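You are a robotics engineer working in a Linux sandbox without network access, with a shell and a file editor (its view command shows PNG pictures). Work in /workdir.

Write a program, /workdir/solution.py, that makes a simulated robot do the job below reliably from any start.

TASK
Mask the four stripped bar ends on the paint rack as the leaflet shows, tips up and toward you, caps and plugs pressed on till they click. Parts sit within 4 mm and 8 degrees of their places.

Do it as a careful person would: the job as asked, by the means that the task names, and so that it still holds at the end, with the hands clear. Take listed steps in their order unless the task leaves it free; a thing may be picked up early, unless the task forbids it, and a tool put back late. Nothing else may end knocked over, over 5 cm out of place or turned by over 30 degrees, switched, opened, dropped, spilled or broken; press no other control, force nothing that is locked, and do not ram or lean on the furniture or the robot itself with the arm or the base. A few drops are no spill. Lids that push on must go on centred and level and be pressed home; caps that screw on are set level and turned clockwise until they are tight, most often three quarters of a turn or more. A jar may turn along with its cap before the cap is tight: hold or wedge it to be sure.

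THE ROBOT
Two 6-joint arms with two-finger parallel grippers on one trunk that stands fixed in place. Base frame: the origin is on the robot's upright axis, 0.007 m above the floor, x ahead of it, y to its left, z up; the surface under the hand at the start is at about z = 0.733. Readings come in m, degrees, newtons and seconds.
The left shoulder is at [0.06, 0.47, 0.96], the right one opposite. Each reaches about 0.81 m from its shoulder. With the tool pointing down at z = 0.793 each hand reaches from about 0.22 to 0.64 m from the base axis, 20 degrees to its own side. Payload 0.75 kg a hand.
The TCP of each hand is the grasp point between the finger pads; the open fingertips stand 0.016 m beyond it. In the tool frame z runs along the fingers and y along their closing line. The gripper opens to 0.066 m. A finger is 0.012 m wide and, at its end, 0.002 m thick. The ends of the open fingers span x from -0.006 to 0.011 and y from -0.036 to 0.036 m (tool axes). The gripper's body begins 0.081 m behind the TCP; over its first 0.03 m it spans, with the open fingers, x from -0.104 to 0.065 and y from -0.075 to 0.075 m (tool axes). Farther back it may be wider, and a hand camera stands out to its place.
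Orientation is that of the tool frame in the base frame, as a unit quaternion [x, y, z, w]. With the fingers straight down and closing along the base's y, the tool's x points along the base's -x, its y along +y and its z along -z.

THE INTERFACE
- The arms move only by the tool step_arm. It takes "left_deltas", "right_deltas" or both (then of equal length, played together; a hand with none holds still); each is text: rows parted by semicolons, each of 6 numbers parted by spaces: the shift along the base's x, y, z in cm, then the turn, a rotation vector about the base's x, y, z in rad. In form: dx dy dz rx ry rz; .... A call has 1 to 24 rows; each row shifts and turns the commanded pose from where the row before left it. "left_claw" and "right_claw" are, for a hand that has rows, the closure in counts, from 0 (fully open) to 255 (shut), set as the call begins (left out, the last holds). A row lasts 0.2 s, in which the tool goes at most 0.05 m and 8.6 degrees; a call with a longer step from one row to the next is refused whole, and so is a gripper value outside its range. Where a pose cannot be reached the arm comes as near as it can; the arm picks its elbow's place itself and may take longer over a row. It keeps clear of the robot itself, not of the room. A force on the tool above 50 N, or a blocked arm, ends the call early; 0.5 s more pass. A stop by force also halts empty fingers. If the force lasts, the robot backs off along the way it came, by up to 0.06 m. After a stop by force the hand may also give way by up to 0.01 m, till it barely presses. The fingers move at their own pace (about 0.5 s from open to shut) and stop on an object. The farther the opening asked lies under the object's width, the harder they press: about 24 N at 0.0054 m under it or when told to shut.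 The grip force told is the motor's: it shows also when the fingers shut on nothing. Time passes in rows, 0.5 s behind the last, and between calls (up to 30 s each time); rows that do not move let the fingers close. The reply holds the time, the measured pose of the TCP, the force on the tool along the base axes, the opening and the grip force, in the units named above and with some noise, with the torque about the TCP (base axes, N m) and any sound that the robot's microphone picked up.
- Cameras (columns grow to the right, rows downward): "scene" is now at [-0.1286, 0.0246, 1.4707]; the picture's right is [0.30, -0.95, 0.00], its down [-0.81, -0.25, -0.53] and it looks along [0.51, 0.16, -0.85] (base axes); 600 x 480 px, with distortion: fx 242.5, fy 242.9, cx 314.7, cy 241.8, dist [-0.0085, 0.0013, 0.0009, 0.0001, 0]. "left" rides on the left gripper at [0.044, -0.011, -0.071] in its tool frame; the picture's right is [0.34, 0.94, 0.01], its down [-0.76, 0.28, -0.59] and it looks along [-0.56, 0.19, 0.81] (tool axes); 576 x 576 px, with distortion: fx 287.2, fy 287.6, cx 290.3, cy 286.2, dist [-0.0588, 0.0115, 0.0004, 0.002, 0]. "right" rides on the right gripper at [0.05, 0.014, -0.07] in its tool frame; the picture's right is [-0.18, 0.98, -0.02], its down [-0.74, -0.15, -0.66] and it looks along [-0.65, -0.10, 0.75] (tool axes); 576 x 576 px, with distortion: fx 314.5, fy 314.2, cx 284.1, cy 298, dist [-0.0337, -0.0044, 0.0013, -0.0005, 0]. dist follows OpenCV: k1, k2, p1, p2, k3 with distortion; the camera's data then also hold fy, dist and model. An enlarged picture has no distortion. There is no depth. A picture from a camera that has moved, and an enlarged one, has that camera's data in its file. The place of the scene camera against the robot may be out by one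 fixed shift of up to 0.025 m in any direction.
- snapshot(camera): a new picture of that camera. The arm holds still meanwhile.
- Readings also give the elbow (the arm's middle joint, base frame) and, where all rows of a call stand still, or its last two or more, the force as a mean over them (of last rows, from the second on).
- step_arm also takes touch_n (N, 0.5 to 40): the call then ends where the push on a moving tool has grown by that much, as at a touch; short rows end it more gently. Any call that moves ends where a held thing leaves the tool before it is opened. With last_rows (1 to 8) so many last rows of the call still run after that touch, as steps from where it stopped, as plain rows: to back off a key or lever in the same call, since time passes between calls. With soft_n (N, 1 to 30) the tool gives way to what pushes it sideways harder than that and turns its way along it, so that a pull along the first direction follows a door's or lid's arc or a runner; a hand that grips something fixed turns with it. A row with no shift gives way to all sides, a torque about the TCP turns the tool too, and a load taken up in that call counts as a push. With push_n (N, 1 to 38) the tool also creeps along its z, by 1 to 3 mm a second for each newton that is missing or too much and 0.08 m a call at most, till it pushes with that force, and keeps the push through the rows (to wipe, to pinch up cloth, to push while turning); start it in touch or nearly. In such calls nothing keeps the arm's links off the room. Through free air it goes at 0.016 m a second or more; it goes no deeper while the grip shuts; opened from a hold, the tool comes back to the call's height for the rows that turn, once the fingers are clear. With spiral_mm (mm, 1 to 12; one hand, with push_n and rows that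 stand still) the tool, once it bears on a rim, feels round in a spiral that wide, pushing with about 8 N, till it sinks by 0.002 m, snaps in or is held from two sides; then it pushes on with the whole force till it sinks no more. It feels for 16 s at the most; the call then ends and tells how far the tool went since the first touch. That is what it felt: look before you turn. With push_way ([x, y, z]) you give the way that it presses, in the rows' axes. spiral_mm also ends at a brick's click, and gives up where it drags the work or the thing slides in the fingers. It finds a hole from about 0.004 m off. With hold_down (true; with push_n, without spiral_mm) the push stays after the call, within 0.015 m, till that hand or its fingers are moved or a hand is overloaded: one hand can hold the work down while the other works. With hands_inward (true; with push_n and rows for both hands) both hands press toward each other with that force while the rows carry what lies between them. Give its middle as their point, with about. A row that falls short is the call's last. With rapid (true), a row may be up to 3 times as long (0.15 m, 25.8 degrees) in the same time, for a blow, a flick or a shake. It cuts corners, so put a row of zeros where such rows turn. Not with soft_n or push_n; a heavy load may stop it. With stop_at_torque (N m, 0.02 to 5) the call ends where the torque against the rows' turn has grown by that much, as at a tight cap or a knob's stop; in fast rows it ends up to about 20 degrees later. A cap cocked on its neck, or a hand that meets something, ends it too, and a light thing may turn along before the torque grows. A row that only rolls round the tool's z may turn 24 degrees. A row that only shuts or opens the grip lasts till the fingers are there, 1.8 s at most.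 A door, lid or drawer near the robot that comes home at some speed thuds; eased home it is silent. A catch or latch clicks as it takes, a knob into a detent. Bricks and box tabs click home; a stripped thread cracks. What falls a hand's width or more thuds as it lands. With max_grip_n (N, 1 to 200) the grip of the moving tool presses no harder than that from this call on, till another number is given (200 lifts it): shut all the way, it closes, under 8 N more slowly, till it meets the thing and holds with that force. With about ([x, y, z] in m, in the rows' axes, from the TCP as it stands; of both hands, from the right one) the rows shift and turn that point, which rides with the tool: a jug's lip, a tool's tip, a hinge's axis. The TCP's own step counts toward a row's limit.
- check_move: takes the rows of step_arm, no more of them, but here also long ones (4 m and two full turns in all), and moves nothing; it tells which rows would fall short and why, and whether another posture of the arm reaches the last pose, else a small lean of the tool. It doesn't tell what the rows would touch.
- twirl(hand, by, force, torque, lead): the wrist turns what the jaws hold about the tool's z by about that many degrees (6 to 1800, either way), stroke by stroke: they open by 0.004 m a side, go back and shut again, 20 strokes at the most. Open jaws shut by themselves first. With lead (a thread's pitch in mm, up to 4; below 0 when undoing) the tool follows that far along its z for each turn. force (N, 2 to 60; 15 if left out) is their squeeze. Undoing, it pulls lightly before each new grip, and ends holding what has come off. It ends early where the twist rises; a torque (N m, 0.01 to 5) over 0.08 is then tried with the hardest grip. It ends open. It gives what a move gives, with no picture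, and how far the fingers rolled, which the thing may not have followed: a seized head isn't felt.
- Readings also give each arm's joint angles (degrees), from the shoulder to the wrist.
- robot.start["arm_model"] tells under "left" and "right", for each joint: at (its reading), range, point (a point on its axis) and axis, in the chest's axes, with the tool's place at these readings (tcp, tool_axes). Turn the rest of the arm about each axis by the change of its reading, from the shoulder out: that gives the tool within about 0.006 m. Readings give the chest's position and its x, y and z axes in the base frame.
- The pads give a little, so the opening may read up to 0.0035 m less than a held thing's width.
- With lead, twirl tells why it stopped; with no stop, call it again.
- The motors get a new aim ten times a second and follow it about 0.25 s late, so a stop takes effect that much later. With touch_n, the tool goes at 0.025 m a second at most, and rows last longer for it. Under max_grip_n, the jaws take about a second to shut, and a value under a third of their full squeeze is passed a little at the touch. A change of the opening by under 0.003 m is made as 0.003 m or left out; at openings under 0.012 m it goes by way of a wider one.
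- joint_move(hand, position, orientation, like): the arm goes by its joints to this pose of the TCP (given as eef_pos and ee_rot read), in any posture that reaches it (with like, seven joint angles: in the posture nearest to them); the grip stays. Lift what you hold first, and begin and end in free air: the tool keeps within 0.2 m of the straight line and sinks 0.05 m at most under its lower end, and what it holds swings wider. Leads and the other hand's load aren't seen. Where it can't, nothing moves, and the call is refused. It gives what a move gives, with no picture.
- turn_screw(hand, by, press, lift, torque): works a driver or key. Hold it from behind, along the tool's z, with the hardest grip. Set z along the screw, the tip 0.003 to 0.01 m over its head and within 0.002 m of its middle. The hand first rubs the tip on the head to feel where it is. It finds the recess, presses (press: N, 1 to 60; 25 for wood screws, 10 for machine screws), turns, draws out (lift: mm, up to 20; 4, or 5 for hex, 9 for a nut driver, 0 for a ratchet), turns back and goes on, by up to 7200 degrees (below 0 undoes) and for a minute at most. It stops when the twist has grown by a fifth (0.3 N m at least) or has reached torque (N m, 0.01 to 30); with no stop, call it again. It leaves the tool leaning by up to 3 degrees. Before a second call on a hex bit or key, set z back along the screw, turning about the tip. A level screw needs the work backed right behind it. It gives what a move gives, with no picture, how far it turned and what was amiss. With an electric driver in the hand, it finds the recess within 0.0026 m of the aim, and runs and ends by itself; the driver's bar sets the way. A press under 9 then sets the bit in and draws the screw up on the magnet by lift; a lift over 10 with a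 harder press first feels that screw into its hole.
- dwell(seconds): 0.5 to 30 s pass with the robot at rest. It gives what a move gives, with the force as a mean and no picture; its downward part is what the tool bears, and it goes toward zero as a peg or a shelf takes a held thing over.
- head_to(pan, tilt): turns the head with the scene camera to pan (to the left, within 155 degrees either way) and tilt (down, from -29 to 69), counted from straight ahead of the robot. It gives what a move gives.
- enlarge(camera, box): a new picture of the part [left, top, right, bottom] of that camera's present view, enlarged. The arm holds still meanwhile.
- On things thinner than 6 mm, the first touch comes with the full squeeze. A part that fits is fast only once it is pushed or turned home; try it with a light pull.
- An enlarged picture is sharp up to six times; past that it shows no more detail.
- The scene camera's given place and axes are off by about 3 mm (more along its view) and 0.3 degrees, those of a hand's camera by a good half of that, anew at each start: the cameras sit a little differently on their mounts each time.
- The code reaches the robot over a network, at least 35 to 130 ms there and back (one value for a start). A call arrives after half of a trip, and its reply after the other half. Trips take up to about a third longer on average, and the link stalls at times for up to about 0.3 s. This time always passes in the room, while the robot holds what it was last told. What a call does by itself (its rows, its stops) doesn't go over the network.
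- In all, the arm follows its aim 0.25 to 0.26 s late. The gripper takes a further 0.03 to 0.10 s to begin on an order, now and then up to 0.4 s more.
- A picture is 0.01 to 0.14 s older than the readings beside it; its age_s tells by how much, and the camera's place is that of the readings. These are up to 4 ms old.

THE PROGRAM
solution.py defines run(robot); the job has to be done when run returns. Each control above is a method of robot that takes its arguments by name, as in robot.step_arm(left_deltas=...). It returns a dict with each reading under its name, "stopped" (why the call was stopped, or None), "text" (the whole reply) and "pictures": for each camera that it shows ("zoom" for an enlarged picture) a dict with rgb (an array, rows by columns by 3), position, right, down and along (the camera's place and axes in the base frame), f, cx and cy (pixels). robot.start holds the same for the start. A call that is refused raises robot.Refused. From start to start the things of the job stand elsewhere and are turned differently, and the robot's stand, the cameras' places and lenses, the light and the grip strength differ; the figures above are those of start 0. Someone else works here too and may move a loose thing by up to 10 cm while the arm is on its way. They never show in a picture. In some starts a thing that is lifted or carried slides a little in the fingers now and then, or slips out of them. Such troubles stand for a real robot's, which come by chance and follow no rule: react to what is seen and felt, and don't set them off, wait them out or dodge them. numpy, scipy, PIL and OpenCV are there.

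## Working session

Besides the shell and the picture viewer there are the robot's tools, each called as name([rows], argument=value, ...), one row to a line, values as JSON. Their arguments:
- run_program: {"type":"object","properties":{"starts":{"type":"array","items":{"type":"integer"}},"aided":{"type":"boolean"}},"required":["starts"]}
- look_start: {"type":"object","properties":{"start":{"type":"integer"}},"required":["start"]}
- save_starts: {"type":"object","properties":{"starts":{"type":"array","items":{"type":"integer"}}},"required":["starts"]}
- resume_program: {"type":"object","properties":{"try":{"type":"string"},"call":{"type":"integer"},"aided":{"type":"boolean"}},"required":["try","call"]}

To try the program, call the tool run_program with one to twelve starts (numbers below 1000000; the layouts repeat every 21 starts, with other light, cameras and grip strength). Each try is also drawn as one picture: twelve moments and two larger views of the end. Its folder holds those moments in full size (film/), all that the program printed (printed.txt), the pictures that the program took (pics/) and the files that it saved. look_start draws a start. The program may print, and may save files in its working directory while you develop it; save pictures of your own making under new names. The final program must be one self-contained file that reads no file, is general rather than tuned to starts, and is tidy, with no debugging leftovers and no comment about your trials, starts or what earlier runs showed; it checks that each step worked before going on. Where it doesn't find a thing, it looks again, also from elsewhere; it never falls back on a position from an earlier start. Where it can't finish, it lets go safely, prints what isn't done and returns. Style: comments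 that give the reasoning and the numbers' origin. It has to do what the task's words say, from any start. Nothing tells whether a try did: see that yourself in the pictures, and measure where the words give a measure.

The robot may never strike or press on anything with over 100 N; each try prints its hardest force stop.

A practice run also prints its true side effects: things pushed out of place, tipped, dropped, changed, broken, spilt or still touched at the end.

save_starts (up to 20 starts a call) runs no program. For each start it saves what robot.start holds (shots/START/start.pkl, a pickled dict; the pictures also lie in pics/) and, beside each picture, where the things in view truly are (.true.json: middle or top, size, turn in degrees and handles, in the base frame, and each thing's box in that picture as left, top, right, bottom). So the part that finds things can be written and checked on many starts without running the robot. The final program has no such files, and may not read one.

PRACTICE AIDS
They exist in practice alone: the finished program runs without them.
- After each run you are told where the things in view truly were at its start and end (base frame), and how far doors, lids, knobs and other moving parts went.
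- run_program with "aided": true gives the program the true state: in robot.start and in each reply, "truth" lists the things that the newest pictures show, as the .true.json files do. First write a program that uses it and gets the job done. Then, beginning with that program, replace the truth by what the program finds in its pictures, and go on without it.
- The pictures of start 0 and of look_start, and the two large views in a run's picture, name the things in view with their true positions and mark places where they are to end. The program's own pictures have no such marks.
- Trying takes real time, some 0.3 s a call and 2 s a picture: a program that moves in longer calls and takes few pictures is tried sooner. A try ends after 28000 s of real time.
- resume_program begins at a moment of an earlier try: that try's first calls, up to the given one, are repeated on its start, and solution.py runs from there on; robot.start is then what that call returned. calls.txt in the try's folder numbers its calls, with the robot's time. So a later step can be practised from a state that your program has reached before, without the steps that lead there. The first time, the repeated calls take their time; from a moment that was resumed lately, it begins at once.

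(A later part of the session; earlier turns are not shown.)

```bash
cd /workdir && ls && ls src tools dev && wc -l src/*.py && cat src/g_plan.py
```

```text
data
dev
pics
runs
shots
solution.py
src
start0
tmp
tools
dev:
ctl.py
expA.py
expB.py
expC.py
expD.py
faults.py
kin.py
trace.py

src:
a_base.py
b_shape.py
c_robot.py
d_picture.py
e_world.py
f_search.py
g_plan.py
h_arm.py
i_job.py

tools:
boxfit.py
brief.py
build.py
bypitch.py
calib.py
calls.py
cross.py
droptest.py
ed.py
ends.py
errfit.py
first.py
flip.py
gaps.py
holder.py
hues.py
jointfit.py
last.py
lib.py
log.sh
mock.py
mont.py
plantest.py
plugs.py
raw.py
rect.py
rep.py
replay.py
sfm.py
shapefit.py
slides.py
snap.py
stock.py
tiles.py
tops.py
util.py
why.py
worlds.py
   134 src/a_base.py
   171 src/b_shape.py
    83 src/c_robot.py
   185 src/d_picture.py
   404 src/e_world.py
   356 src/f_search.py
   536 src/g_plan.py
   239 src/h_arm.py
   642 src/i_job.py
  2750 total
# ---------------------------------------------------------------- planning

class Clutter:
    """All that is on the table besides the job's things, as an upper bound on its height."""
    CELL = 4  # mm

    def __init__(self, world, picture):
        view = TopView(world, picture)
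        size = (view.SIZE[1] // self.CELL, view.SIZE[0] // self.CELL)
        light = np.log(cv2.resize(view.rgb, size, interpolation=cv2.INTER_AREA) + 8.0)
        covered = cv2.erode(cv2.resize(view.covered, size), np.ones((3, 3))) > 0
        # Most of the middle is bare table. Shadows dim it, but hardly change its tint.
        light -= np.median(light[35:110, 60:-60].reshape(-1, 3), 0)
        brightness = light.mean(2)
        bare = (np.linalg.norm(light - brightness[..., None], axis=2) < .1) & (brightness > -.8) & (brightness < .5)
        ours = np.zeros(bare.shape, np.uint8)
        for thing in world.known():
            pixels = view.pixels(world.skin(thing.shape, world.pose(thing))) / self.CELL
            ours[tuple(np.clip(pixels, 0, np.subtract(size, 1)).astype(int).T[::-1])] = 1
        bare = np.uint8(bare & covered) | cv2.dilate(ours, np.ones((7, 7)))
        self.bare = cv2.morphologyEx(cv2.morphologyEx(bare, cv2.MORPH_CLOSE, np.ones((3, 3))),
                                     cv2.MORPH_OPEN, np.ones((3, 3)))
        # Nothing stands before the table's near edge. Elsewhere a thing can be only as tall
        # as the column over its place shows no bare table behind it.
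        taken = np.uint8((self.bare == 0) & (np.maximum.accumulate(self.bare, 0) > 0) & covered)
        nadir = (view.eye[:2] - view.CORNER)[::-1] / MM / self.CELL
        column, self.height = taken.copy(), np.zeros(bare.shape, np.float32)
        for height in np.arange(.01, .3, .01):
            self.height[column > 0] = height
            zoom = view.magnification(height)
            column &= cv2.warpAffine(taken, np.c_[np.eye(2) * zoom, nadir * (1 - zoom)], size,
                                     flags=cv2.INTER_NEAREST | cv2.WARP_INVERSE_MAP, borderValue=1)
        self.height = cv2.dilate(self.height, np.ones((5, 5)))

    def cells(self, points):
        cells = (points[:, :2] - TopView.CORNER) / MM / self.CELL
        return tuple(np.clip(cells, 0, np.subtract(self.bare.shape, 1)).astype(int).T)


def hull_points(corners, spacing):
    """Points about that far apart all over the convex hull of the corners."""
    points = []
    for a, b, c in corners[ConvexHull(corners).simplices]:
        u, v = np.meshgrid(*(steps(0, 1, spacing / 2 / np.linalg.norm(edge)) for edge in (b - a, c - a)))
        inside = u + v <= 1
        points.append(a + np.outer(u[inside], b - a) + np.outer(v[inside], c - a))
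    points = np.vstack([corners] + points)
    return points[np.unique(np.round(points / spacing), axis=0, return_index=True)[1]]


def box_points(box, spacing):
    return hull_points(np.array([(x, y, z) for x in box[0] for y in box[1] for z in box[2]]), spacing)


FINGER_POINTS = hull_points(FINGER_CORNERS, 7 * MM)
BODY_POINTS = np.vstack([box_points(box, 14 * MM) for box in HAND_BOXES])
CAMERA_POINTS = box_points(MM * np.array([(-16, 15), (-11, 11), (-24, 4)]), 8 * MM)  # round its lens


def body_points(world, side):
    return np.vstack([BODY_POINTS, CAMERA_POINTS + world.mounts[side][:3, 3]])


def finger_points(opening):
    finger = FINGER_POINTS + EY * opening / 2
    return np.vstack([finger, finger * [1, -1, 1]])


# For each kind, in mm: the width where it is gripped, and the heights between which the fingertips stay.
WIDTH = {"spindle": 21.1, "collar": 6.0, "bar": 21.6, "cap": 32.1, "plug": 21.7}
GRIP_BAND = {"spindle": (38, 62), "collar": (3.3, 5.3), "cap": (4, 12), "plug": (STEM + 3, 23)}
PAD = np.array([3.5, 0, 10]) * MM  # the middle of the pads' ends in the tool frame
TIP_CORNERS = np.array([[-2.5, 0, 15.7], [10, 0, 15.7]]) * MM
PLAY = 5 * MM                      # each open finger's distance from the part
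HOVER = 45 * MM                    # the fingers are clear of any part this far back from its grip

# Ways to have the fingers at a part: its poses in the tool frame (n x 4 x 4), their costs and openings.
Ways = namedtuple("Ways", "held costs openings")


def tool_turn(pitch, spin=0, roll=0):
    return rot(EX * roll * DEG) @ rot(EZ * spin * DEG) @ rot(EY * (180 - pitch) * DEG)


def round_grasps(kind, scale):
    """The pads close across the body, and the tool leans by a pitch about their line.

    The rack lies beyond the reach of an upright tool, so parts are taken at the lean they go on
    with. The steep pitches are for parts that lie on their side or their top.
    """
    low, high = np.array(GRIP_BAND[kind]) * scale * MM
    # A shallow grip helps where room is short. The shallowest reaches over the rack to what is right behind it.
    for pitch, shallow in [*product(range(-56, 57, 8), (0, 1)), *product(range(28, 57, 4), (1.6,))]:
        R = tool_turn(pitch)
        height = low + shallow * .45 * (high - low) - ((TIP_CORNERS - PAD) @ R[2]).min()
        grip, cost = np.array([shallow * pitch / 24 * MM, 0, height]), .6 * (pitch / 45) ** 2 + shallow ** 2
        # At a pitch of -24 the camera looks along the part, which then hides its seat and shows no tilt.
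        cost += {"spindle": 0, "collar": 1.5, "cap": 4, "plug": 10.5}[kind] * max(1 - abs(pitch + 24) / 26, 0) ** 2
        if kind == "collar":
            # The rubber ring is taken by its wall, to stay round. Only a fingertip's lower corner reaches it.
            back = (R @ [6 * MM * np.clip(pitch / 45, -1, 1), 0, 5.7 * MM])[0]
            yield from ((grip + (-back, wall * scale * MM, 0), R, cost) for wall in (-13, 13))
        else:
            yield grip, R, cost
    for pitch, sign in product((72, 90, 108, 124, 132), () if kind == "collar" else (1, -1)):
        R = tool_turn(pitch * sign)
        yield EZ * (high - ((TIP_CORNERS - PAD) @ R[2]).max() if pitch > 120 else (low + high) / 2), R, 1


def bar_grasps(scale):
    """The pads close across the level tube, best at the centre of gravity, 50 mm from the ring's axis.

    The rolls past 45 degrees are for a bar end that lies on its side or its back.
    """
    upright = product((36, 50, 62), (0, 180), range(-32, 33, 8), range(-48, 49, 8))
    fallen = product((50,), (0, 180), (-150, -120, -90, -75, -64, -57, 57, 64, 75, 90, 120, 150), range(-40, 41, 20))
    for x, spin, roll, pitch in [*upright, *fallen]:
        R, up = tool_turn(pitch, spin, roll), rot(EX * roll * DEG)[:, 2]
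        sky = rot(EX * round(roll / 90) * 90 * DEG)[:, 2]
        # The lower fingertip has to clear the table, and both have to reach past the tube's middle.
        height, play = (TUBE_HEIGHT, PLAY) if sky[2] > .5 else (13.3, PLAY / 2)
        lowest = (height * scale * MM + ((TIP_CORNERS - PAD) @ R.T @ sky).min()
                  - abs(R[:, 1] @ sky) * (TUBE_RADIUS * scale * MM + play + 2 * MM))
        rise = max(0, 3 * MM - lowest) / (up @ sky)
        past = -((TIP_CORNERS - PAD) @ R.T @ up).min() - rise
        if past > 2 * MM:
            # Leaning over the bar's tip, the camera looks into its mouth and misses the ring and the spindle.
            blind = (max(pitch - 16, 0) / 9) ** 2 if spin else 0
            cost = (.4 * (np.arccos(min(up @ sky, 1)) / (20 * DEG)) ** 2 + .5 * (pitch / 45) ** 2 + blind
                    + .6 * (x != 50) + max(0, 2 - past / (2.5 * MM)))
            yield np.array([x, 0, TUBE_HEIGHT]) * scale * MM + up * rise, R, cost


def grasps(kind, scale):
    grips, turns, costs = zip(*(bar_grasps(scale) if kind == "bar" else round_grasps(kind, scale)))
    held = [inverse(frame(grip - R @ PAD, R)) for grip, R in zip(grips, turns)]
    # Each grasp comes twice: where room is short the fingers open just over half as far.
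    openings = WIDTH[kind] * scale * MM + 2 * PLAY * np.repeat([1, .55], len(held))
    return Ways(np.array(held + held), np.r_[costs, np.add(costs, 2.5)], openings)


# For pressing, in mm: the height of the top, and the radius at which the fingertips bear on it.
PRESSED_TOP = {"cap": (CAP_HEIGHT, 0), "collar": (COLLAR_HEIGHT, 14.2)}


def presses(kind, scale):
    """The fingertips' outer corners bear on the middle of a cap, or on two points of a collar's rim."""
    height, radius = np.array(PRESSED_TOP[kind]) * scale * MM
    pitches, angles = np.array(list(product(range(16, 57, 8), np.arange(15, 166, 15) * DEG if radius else [0]))).T
    held = [inverse(frame([radius * np.cos(angle), 0, height] - R @ TIP_CORNERS[1], R))
            for R, angle in zip(map(tool_turn, pitches), angles)]
    return Ways(np.array(held), (pitches / 35) ** 2, np.maximum(2 * radius * np.sin(angles) - 2 * MM, 6 * MM))


def press_stroke(world, thing):
    """The level poses that stand for a mounted cap or collar at the start and end of a press, and its top's slope.

    The first has its rim at the high side's place. The last is centred, and lower than the part's middle.
    """
    height, radius = np.array(PRESSED_TOP[thing.kind]) * world.scale * MM
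    seat = world.seat(thing.kind, thing.seat)
    local = inverse(seat) @ world.pose(thing)
    top, uphill = apply(local, EZ * height), -local[:3, 2] * [1, 1, 0]
    first = top + radius * (unit(EZ - local[:3, 2] * local[2, 2]) - unit(uphill)) - EZ * height
    last = EZ * (top[2] - height - 3 * MM) if radius else np.r_[first[:2], min(first[2] - MM, 0)]
    return seat @ frame(first), seat @ frame(last), seat[:3, :3] @ uphill


def posture_cost(q, spare=1):
    """Keeps away from a stretched or folded elbow and a straight wrist, where small moves go badly."""
    elbow, wrist = q[..., 2] / DEG, abs(q[..., 4]) / DEG
    beyond = (60 - elbow) / 18, (elbow - 140) / 15, (30 - wrist) / 15
    cost = (np.maximum(beyond, 0) ** 2).sum(0) + .1 * q[..., 3] ** 2 + .05 * q[..., 5] ** 2
    margin = spare * np.array([8, 1, 8, 8, 8, 8]) * DEG
    fine = ((q > JOINT_LOW + margin) & (q < JOINT_HIGH - margin)).all(-1) & (elbow > 22 + 6 * spare) & (wrist > 5 + 5 * spare)
    return np.where(fine, cost, np.inf)


class Room:
    """What the hand has to keep clear of: the table, the clutter, the things and the parts planned as (kind, seat)."""

    def __init__(self, world, clutter, without=(), planned=()):
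        self.world, self.clutter = world, clutter
        self.bodies = [(thing.shape, world.pose(thing)) for thing in world.known() if thing not in without and not thing.hand]
        self.bodies += [(SHAPES[kind], world.seat(kind, number)) for kind, number in planned]
        skins = [world.skin(shape, pose) for shape, pose in self.bodies]
        self.points, self.ends = np.vstack(skins), np.cumsum([len(skin) for skin in skins])
        self.tree = cKDTree(self.points, balanced_tree=False, compact_nodes=True)
        self.top = self.points[:, 2].max()

    def gaps(self, points):
        """Each point's distance from the table, the robot's shelf and the things, up to 25 mm; below zero inside them."""
        shelf = np.linalg.norm(np.maximum(points[:, ::2] - SHELF, 0), axis=1) - SHELF_GAP
        gaps = np.minimum(np.minimum(points[:, 2] - self.world.table, shelf), .025)
        low = np.flatnonzero(points[:, 2] < self.top + .025)
        distances, nearest = self.tree.query(points[low], distance_upper_bound=.025)
        owners = np.searchsorted(self.ends, nearest, "right")
        for owner in np.unique(owners[distances < .015]):
            (shape, pose), own = self.bodies[owner], owners == owner
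            distances[own] *= np.where(shape.contains(apply(inverse(pose), points[low[own]]) / self.world.scale), -1, 1)
        gaps[low] = np.minimum(gaps[low], distances)
        return gaps

    def in_clutter(self, points):
        """How deep the points reach under the clutter's greatest possible height."""
        height = self.clutter.height[self.clutter.cells(points)]
        return (height - (points[:, 2] - self.world.table))[height > 0].max(initial=0)

    def hand_cost(self, side, tool, opening, way_out):
        """What it costs to have the open hand there and along its way out."""
        hand = np.vstack([finger_points(opening), body_points(self.world, side)])
        tips = np.tile(hand[:, 2] > -25 * MM, 3)
        points = np.vstack([apply(tool, hand) + way_out * part for part in (0, .35, 1)])
        gaps = self.gaps(points)
        # The fingertips are placed to about 1 mm. The rest is known less well, and comes within 4 mm only as a last resort.
        tip_gap, other_gap, depth = gaps[tips].min() - 1.2 * MM, gaps[~tips].min() - 4 * MM, self.in_clutter(points)
        if gaps.min() < 1.2 * MM:
            return np.inf
        return (np.exp(-tip_gap / (1.5 * MM)) + 3 * np.exp(-other_gap / (4 * MM)) + 6 * (other_gap < 0)
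                + (depth > 0) * (3 + depth / .01))


def way_up(tools):
    """From a grip to where the hand hovers: as straight up as it can while the part is between the pads."""
    closing = tools[..., :3, 1]
    return unit(EZ - closing * closing[..., 2:]) * HOVER


def way_back(tools):
    """Out along the fingers, from under whatever hangs over them."""
    return -tools[..., :3, 2] * HOVER


def way_off(world, kind, seat):
    """From a seat back to where the part hangs 18 mm clear of it."""
    return seat[:3, 2] * (TRAVEL[kind] * world.scale + 18) * MM


def let_go_at(world, kind):
    """How far short of home a part is let go. A collar has a finger in it, and slides down by itself."""
    return (TRAVEL[kind] * world.scale - 2.6) * MM if kind == "collar" else 0


class Station:
    """All the ways in which one arm could be at a part in one pose: costs per way and spin.

    The clearance of a way is worked out only when it looks the best one.
    """
    GUESS = .5  # what the clearance costs where there is fair room

    def __init__(self, room, side, planner, pose, way_out):
        self.room, self.side, self.openings = room, side, planner.ways.openings
        self.poses = pose @ planner.spins
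        self.tools = self.poses @ np.linalg.inv(planner.ways.held)[:, None]
        self.ways_out = way_out(self.tools) if callable(way_out) else way_out + np.zeros(self.tools.shape[:2] + (3,))
        back = self.tools.copy()
< truncated lines 339-364 >
..., 3] - middle) @ uphill
        self.cost -= (along + abs(self.tools[..., :3, 1] @ uphill) * self.openings[:, None] / 2) * 3 / MM

    def pose(self, way):
        return self.poses[self.cost[way].argmin()]


# One carry: the part's pose in the tool, and its poses (with the spin that suits the arm) at both ends.
Carry = namedtuple("Carry", "cost side held opening start end", defaults=5 * [None])
NO_CARRY = Carry(np.inf)


class Planner:
    """Finds carries for the parts of one kind."""

    def __init__(self, world, kind, ways, sides=SIDES):
        self.kind, self.ways, self.sides = kind, ways, sides
        self.spins = np.array([frame(R=rot(EZ * spin * DEG)) for spin in ([0] if kind == "bar" else range(0, 360, 6))])
        own, self.costs = cKDTree(SHAPES[kind].skin * world.scale), []
        for side in sides:  # the gripper's body and camera have to stay 6 mm from the part itself
            gaps = [own.query(apply(inverse(held), body_points(world, side)), distance_upper_bound=6 * MM)[0].min()
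                    for held in ways.held]
            self.costs.append(np.where(np.isfinite(gaps), np.inf, ways.costs))

    def shun(self, carry):
        """A carry has failed, so the ways within 10 degrees of its own become dearer."""
        like = np.sum(self.ways.held[:, :3, :3] * carry.held[:3, :3], (1, 2)) > 1 + 2 * np.cos(10 * DEG)
        self.costs[self.sides.index(carry.side)] += like

    def stations(self, room, pose, way_out=way_up):
        return [Station(room, side, self, pose, way_out) for side in self.sides]

    def seat_stations(self, room, number):
        world = room.world
        seat = world.seat(self.kind, number)
        # The last 2 mm of a collar's way are left out, as its inner finger comes close over the spindle.
        early = seat[:3, 2] * (let_go_at(world, self.kind) + 2.1 * MM * (self.kind == "collar"))
        return self.stations(room, shifted(seat, early), way_off(world, self.kind, seat) - early)

    def totals(self, *stops):
        return np.array([costs + sum(station.cost.min(1) for station in stations)
                         for costs, *stations in zip(self.costs, *stops)])

    def carry(self, *stops):
        """The cheapest arm and way that serve one or two stops, each given by its stations."""
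        while True:
            totals = self.totals(*stops)
            arm, way = np.unravel_index(totals.argmin(), totals.shape)
            if not np.isfinite(totals[arm, way]):
                return NO_CARRY
            if not any(stop[arm].check(way) for stop in stops):
                return Carry(totals[arm, way], self.sides[arm], self.ways.held[way], self.ways.openings[way],
                             stops[0][arm].pose(way), stops[-1][arm].pose(way))

    def spots(self, room, poses):
        """Free places on the table for these resting poses, as (cost of the crowding, stations)."""
        world, clutter = room.world, room.clutter
        free = clutter.bare.copy()
        free[clutter.cells(room.points)] = 0
        space = cv2.distanceTransform(free, cv2.DIST_L2, 5) * clutter.CELL * MM
        places = np.array(list(product(np.arange(.25, .56, .01), np.arange(-.42, .43, .01), [world.table])))
        for pose in poses:
            footprint = world.skin(SHAPES[self.kind], pose)[::25]
            gaps = space[clutter.cells((places[:, None] + footprint).reshape(-1, 3))].reshape(len(places), -1).min(1)
            while gaps.max() > .012:  # the roomiest place, then the roomiest that is well away from it
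                place = places[gaps.argmax()]
                yield 3 * np.exp(-gaps.max() / .025), self.stations(room, shifted(pose, place))
                gaps[np.linalg.norm(places - place, axis=1) < .025 * len(poses) ** .5] = 0

    def to_table(self, room, poses, starts=None, ends=None):
        """The best carry from `starts` to a free spot. Its cost includes that of going on to `ends`."""
        starts, ends = ([stations] if stations else [] for stations in (starts, ends))
        hopes = [(crowding + self.totals(*starts, spot).min() + self.totals(spot, *ends).min(), crowding, spot)
                 for crowding, spot in self.spots(room, poses)]
        best = NO_CARRY
        for tried, (hope, crowding, spot) in enumerate(sorted(hopes, key=lambda entry: entry[0])):
            if hope >= best.cost or tried >= (15 if best.side else 60):
                break
            first = self.carry(*starts, spot)
            cost = first.cost + crowding + (self.carry(spot, *ends).cost if first.side else 0)
            if cost < best.cost:
                best = first._replace(cost=cost)
        return best


def upright_poses(kind):
    return [standing(kind, np.zeros(3), yaw * DEG) for yaw in (range(90, 271, 30) if kind == "bar" else [0])]


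def halfway_poses(world, part):
    """How a part can be left if the hand can't turn it upright at once.

    A round one is laid on its side. A bar end, let go a little tilted and raised, rocks onto its ring.
    """
    kind, side = part.kind, np.sign(world.pose(part)[2, 1])
    poses = [pose for down in ON_SIDE[kind] if down[1] * side <= 0 for pose in lying(world, kind, np.zeros(3), down, 45)]
    tilted = [shifted(pose, EZ * 9 * MM) @ frame(R=rot(EX * 16 * side * DEG)) for pose in upright_poses(kind)]
    return [tilted, poses] if kind == "bar" else [poses]


class Schedule:
    """Decides which part goes where next."""
    DETOUR = 2.0  # what setting a part down and taking it anew costs beyond the two carries

    def __init__(self, world, clutter):
        self.world, self.clutter = world, clutter
        self.planners = {kind: Planner(world, kind, grasps(kind, world.scale)) for kind in ORDER}

    def room(self, without=(), done=()):
        """The room without some things, and with all seats of some kinds filled."""
        return Room(self.world, self.clutter, without, [(kind, n) for kind in done for n in self.world.open_seats(kind)])

    def relay(self, part, starts, ends):
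        """The best carry to a free spot from which the part can go on, or else be turned further."""
        world, planner, room = self.world, self.planners[part.kind], self.room([part], ORDER)
        up, upright = world.pose(part)[2, 2], upright_poses(part.kind)

        def choices():
            yield upright, ends
            halfway = [poses for poses in halfway_poses(world, part) if poses and up < .9]
            yield from ((poses, onward) for poses in halfway for onward in (ends, None)
                        if onward or poses[0][2, 2] > up + .3)
            spot = planner.to_table(room, [upright, *halfway][-2]) if halfway else NO_CARRY
            if spot.side:  # it stays on its side, but comes to lie better for the next turn
                yield halfway[-1], planner.stations(room, spot.end)

        carries = (planner.to_table(room, poses, starts, onward) for poses, onward in choices())
        return next((carry for carry in carries if carry.side), NO_CARRY)

    def sweep(self, part):
        """The "carry" by which shut fingertips push a part that no grasp reaches about 3 cm into the open, and their way out."""
        world, planner, pose = self.world, self.planners[part.kind], self.world.pose(part)
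        room, around, skin = self.room(), self.room([part]), world.skin(part.shape, pose)[::3]
        pusher, middle, ways = Planner(world, "cap", presses("cap", world.scale)), skin.mean(0), []
        for way in (rot(EZ * angle * DEG)[:, 0] for angle in range(0, 360, 20)):
            gaps = [around.tree.query(skin + way * length)[0].min() for length in steps(0, .03, .005)]
            if min(gaps) > min(gaps[0], 5 * MM) - MM:
                cost = planner.carry(planner.stations(around, shifted(pose, way * .03))).cost
                ways.append((min(cost, 12) - min(gaps[-1], .025) / .005 + way[0], way))
        ways.sort(key=lambda entry: entry[0])
        for (_, way), way_out, depth, spare in product(ways, (way_up, way_back), (.6, .35, .18), (.009, .02)):
            # The fingertips start behind the part, as if they were on top of a cap there.
            path = skin[abs((skin - middle) @ np.cross(EZ, way)) < 7 * MM]
            back = ((path - middle) @ way).min()
            heights = path[(path - middle) @ way < back + .012, 2]
            start = np.r_[(middle + way * (back - spare))[:2], heights.max() - depth * np.ptp(heights)]
            push = pusher.carry(pusher.stations(room, frame(start - EZ * CAP_HEIGHT * world.scale * MM), way_out))
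            if push.side:
                tool, stroke = push.start @ inverse(push.held), way * (spare + .025)
                if around.hand_cost(push.side, shifted(tool, stroke), push.opening, way_out(tool)) < 3:
                    return push._replace(held=inverse(tool) @ pose, start=pose, end=shifted(pose, stroke)), way_out(tool)
        raise Mishap("no hand can get at a %s" % part.kind)

    def rescue(self, kind):
        """A part that those of this kind will shut in once they are mounted, and its carry to a free spot."""
        world, stage = self.world, ORDER.index(kind)
        coming = self.room(world.known(), [kind])
        for later, planner in list(self.planners.items())[stage:]:
            gone = [thing for other in ORDER[:ORDER.index(later) + 1] for thing in world.loose(other)]
            then = self.room(gone, [kind])
            parts = sorted(world.loose(later), key=lambda part: world.pose(part)[1, 3])
            for part, number in zip(parts, world.open_seats(later)):
                cost = planner.carry(planner.stations(then, world.pose(part))).cost
                if kind == "bar" != later:  # the bar ends will overhang the table
                    column = world.skin(part.shape, world.pose(part))[::9, None] + np.outer(steps(.02, .1, .01), EZ)
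                    cost += 5 * (coming.gaps(column.reshape(-1, 3)).min() < 12 * MM)
                if cost > 3.5 and (later != kind or len(parts) > 1):
                    starts = planner.stations(self.room([part]), world.pose(part))
                    if planner.carry(starts).cost < cost - 1.5:
                        yield part, starts, number

    def next_carry(self, kind):
        """The part to move next, its carry (if there is one), and the seat that it goes to (None: to the table)."""
        world, planner, hurry = self.world, self.planners[kind], {}
        for part, starts, number in self.rescue(kind):
            hurry[part] = 10
            if part.kind != kind:
                room = self.room([part], ORDER[:ORDER.index(part.kind)])
                carry = self.relay(part, starts, self.planners[part.kind].seat_stations(room, number))
                if carry.side:
                    return part, carry, None
        parts, numbers = world.loose(kind), world.open_seats(kind)
        room = self.room()
        starts = {part: planner.stations(self.room([part]), world.pose(part)) for part in parts}
        ends = {number: planner.seat_stations(room, number) for number in numbers}
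        for number in numbers:  # a seat that its neighbours will crowd comes first
            last = Room(world, self.clutter, parts, [(kind, other) for other in numbers if other != number])
            hurry[number] = (min(planner.carry(planner.seat_stations(last, number)).cost, 20)
                             - min(planner.carry(ends[number]).cost, 20))
        direct = {(part, number): planner.carry(starts[part], ends[number]) for part in parts for number in numbers}
        pairs = min((list(zip(parts, order)) for order in permutations(numbers)),
                    key=lambda pairs: sum(min(direct[pair].cost, 9) for pair in pairs))
        pairs.sort(key=lambda pair: .1 * min(direct[pair].cost, 9) - hurry.get(pair[0], 0) - hurry[pair[1]])
        for part, number in dict.fromkeys(pairs + list(direct)):
            carry = direct[part, number]
            if carry.cost > 6:
                relay = self.relay(part, starts[part], ends[number])
                if relay.cost + self.DETOUR < carry.cost:
                    return part, relay, None
            if carry.side:
                return part, carry, number
        return parts[0], NO_CARRY, None


def raised(side, q, lift):
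    """The joints that put the tool this much higher, drawn in where the arm would get too straight."""
    tool = shifted(arm_pose(side, q)[0], EZ * lift)
    wrist = tool[:3, 3] - HAND * tool[:3, 2] - SHOULDERS[side]
    reach = max(.58, np.linalg.norm(wrist - EZ * lift))
    beyond = max(0, np.hypot(*wrist[:2]) - np.sqrt(max(reach ** 2 - wrist[2] ** 2, 0)))
    return arm_joints(side, shifted(tool, -beyond * unit(wrist * [1, 1, 0])), q[3])


def joint_line(a, b):
    """Rows from a to b (without a), each at most about 4 cm at the tool and 7 degrees in a joint."""
    n = int(max(abs(b - a)[:3].max() * .6 / .04, abs(b - a).max() / (7 * DEG))) + 1
    return list(np.linspace(a, b, n + 1)[1:])


def route(room, side, start, goal, hand):
    """Joint rows from start to goal that arch over all in the way; hand holds its points and its load's."""
    def rows_through(corners):
        return np.array(corners[:1] + [q for a, b in zip(corners, corners[1:]) for q in joint_line(a, b)])

    def gap_at(rows):
        points = np.vstack([apply(arm_pose(side, q)[0], hand) for q in rows])
        return room.gaps(points).min() - room.in_clutter(points)

    def roomiest(choices, wanted):
        """The first of these lists of corners whose path keeps the wanted gap, or else the one that comes nearest."""
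        best = -np.inf, choices[0]
        for corners in choices:
            if best[0] < wanted and ((corners > JOINT_LOW) & (corners < JOINT_HIGH)).all():
                rows = rows_through(corners)
                gap = gap_at(np.vstack(np.linspace(rows[:-1], rows[1:], 4)[1:]))
                best = max(best, (gap, corners), key=lambda entry: entry[0])
        return best[1]

    def way_out(q):
        """Where something hangs over the hand, it first backs out along the tool, or level, or toward the robot."""
        tool = arm_pose(side, q)[0]
        backs = [arm_joints(side, shifted(tool, -length * unit(way)), q[3])
                 for length in (.03, .06) for way in (tool[:3, 2], tool[:3, 2] * [1, 1, 0], EX)]
        choices = [[q]] + [[q, back] for back in backs if np.isfinite(back).all()]
        return roomiest([corners + [raised(side, corners[-1], .06)] for corners in choices],
                        min(.012, gap_at([q]) - 2 * MM))[:-1]

    first, last = way_out(start), way_out(goal)[::-1]
    heights = [arm_pose(side, q)[0][2, 3] for q in (first[-1], last[0])]
    arches = [[raised(side, q, level - height) for q, height in zip((first[-1], last[0]), heights) if level > height + .005]
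              for level in [min(heights), *(max(heights) + np.arange(0, .16, .03))]]
    corners = roomiest([first + arch + last for arch in arches], min(.02, gap_at([start, goal]) - 2 * MM))
    return eased(rows_through(corners))[1:]
```

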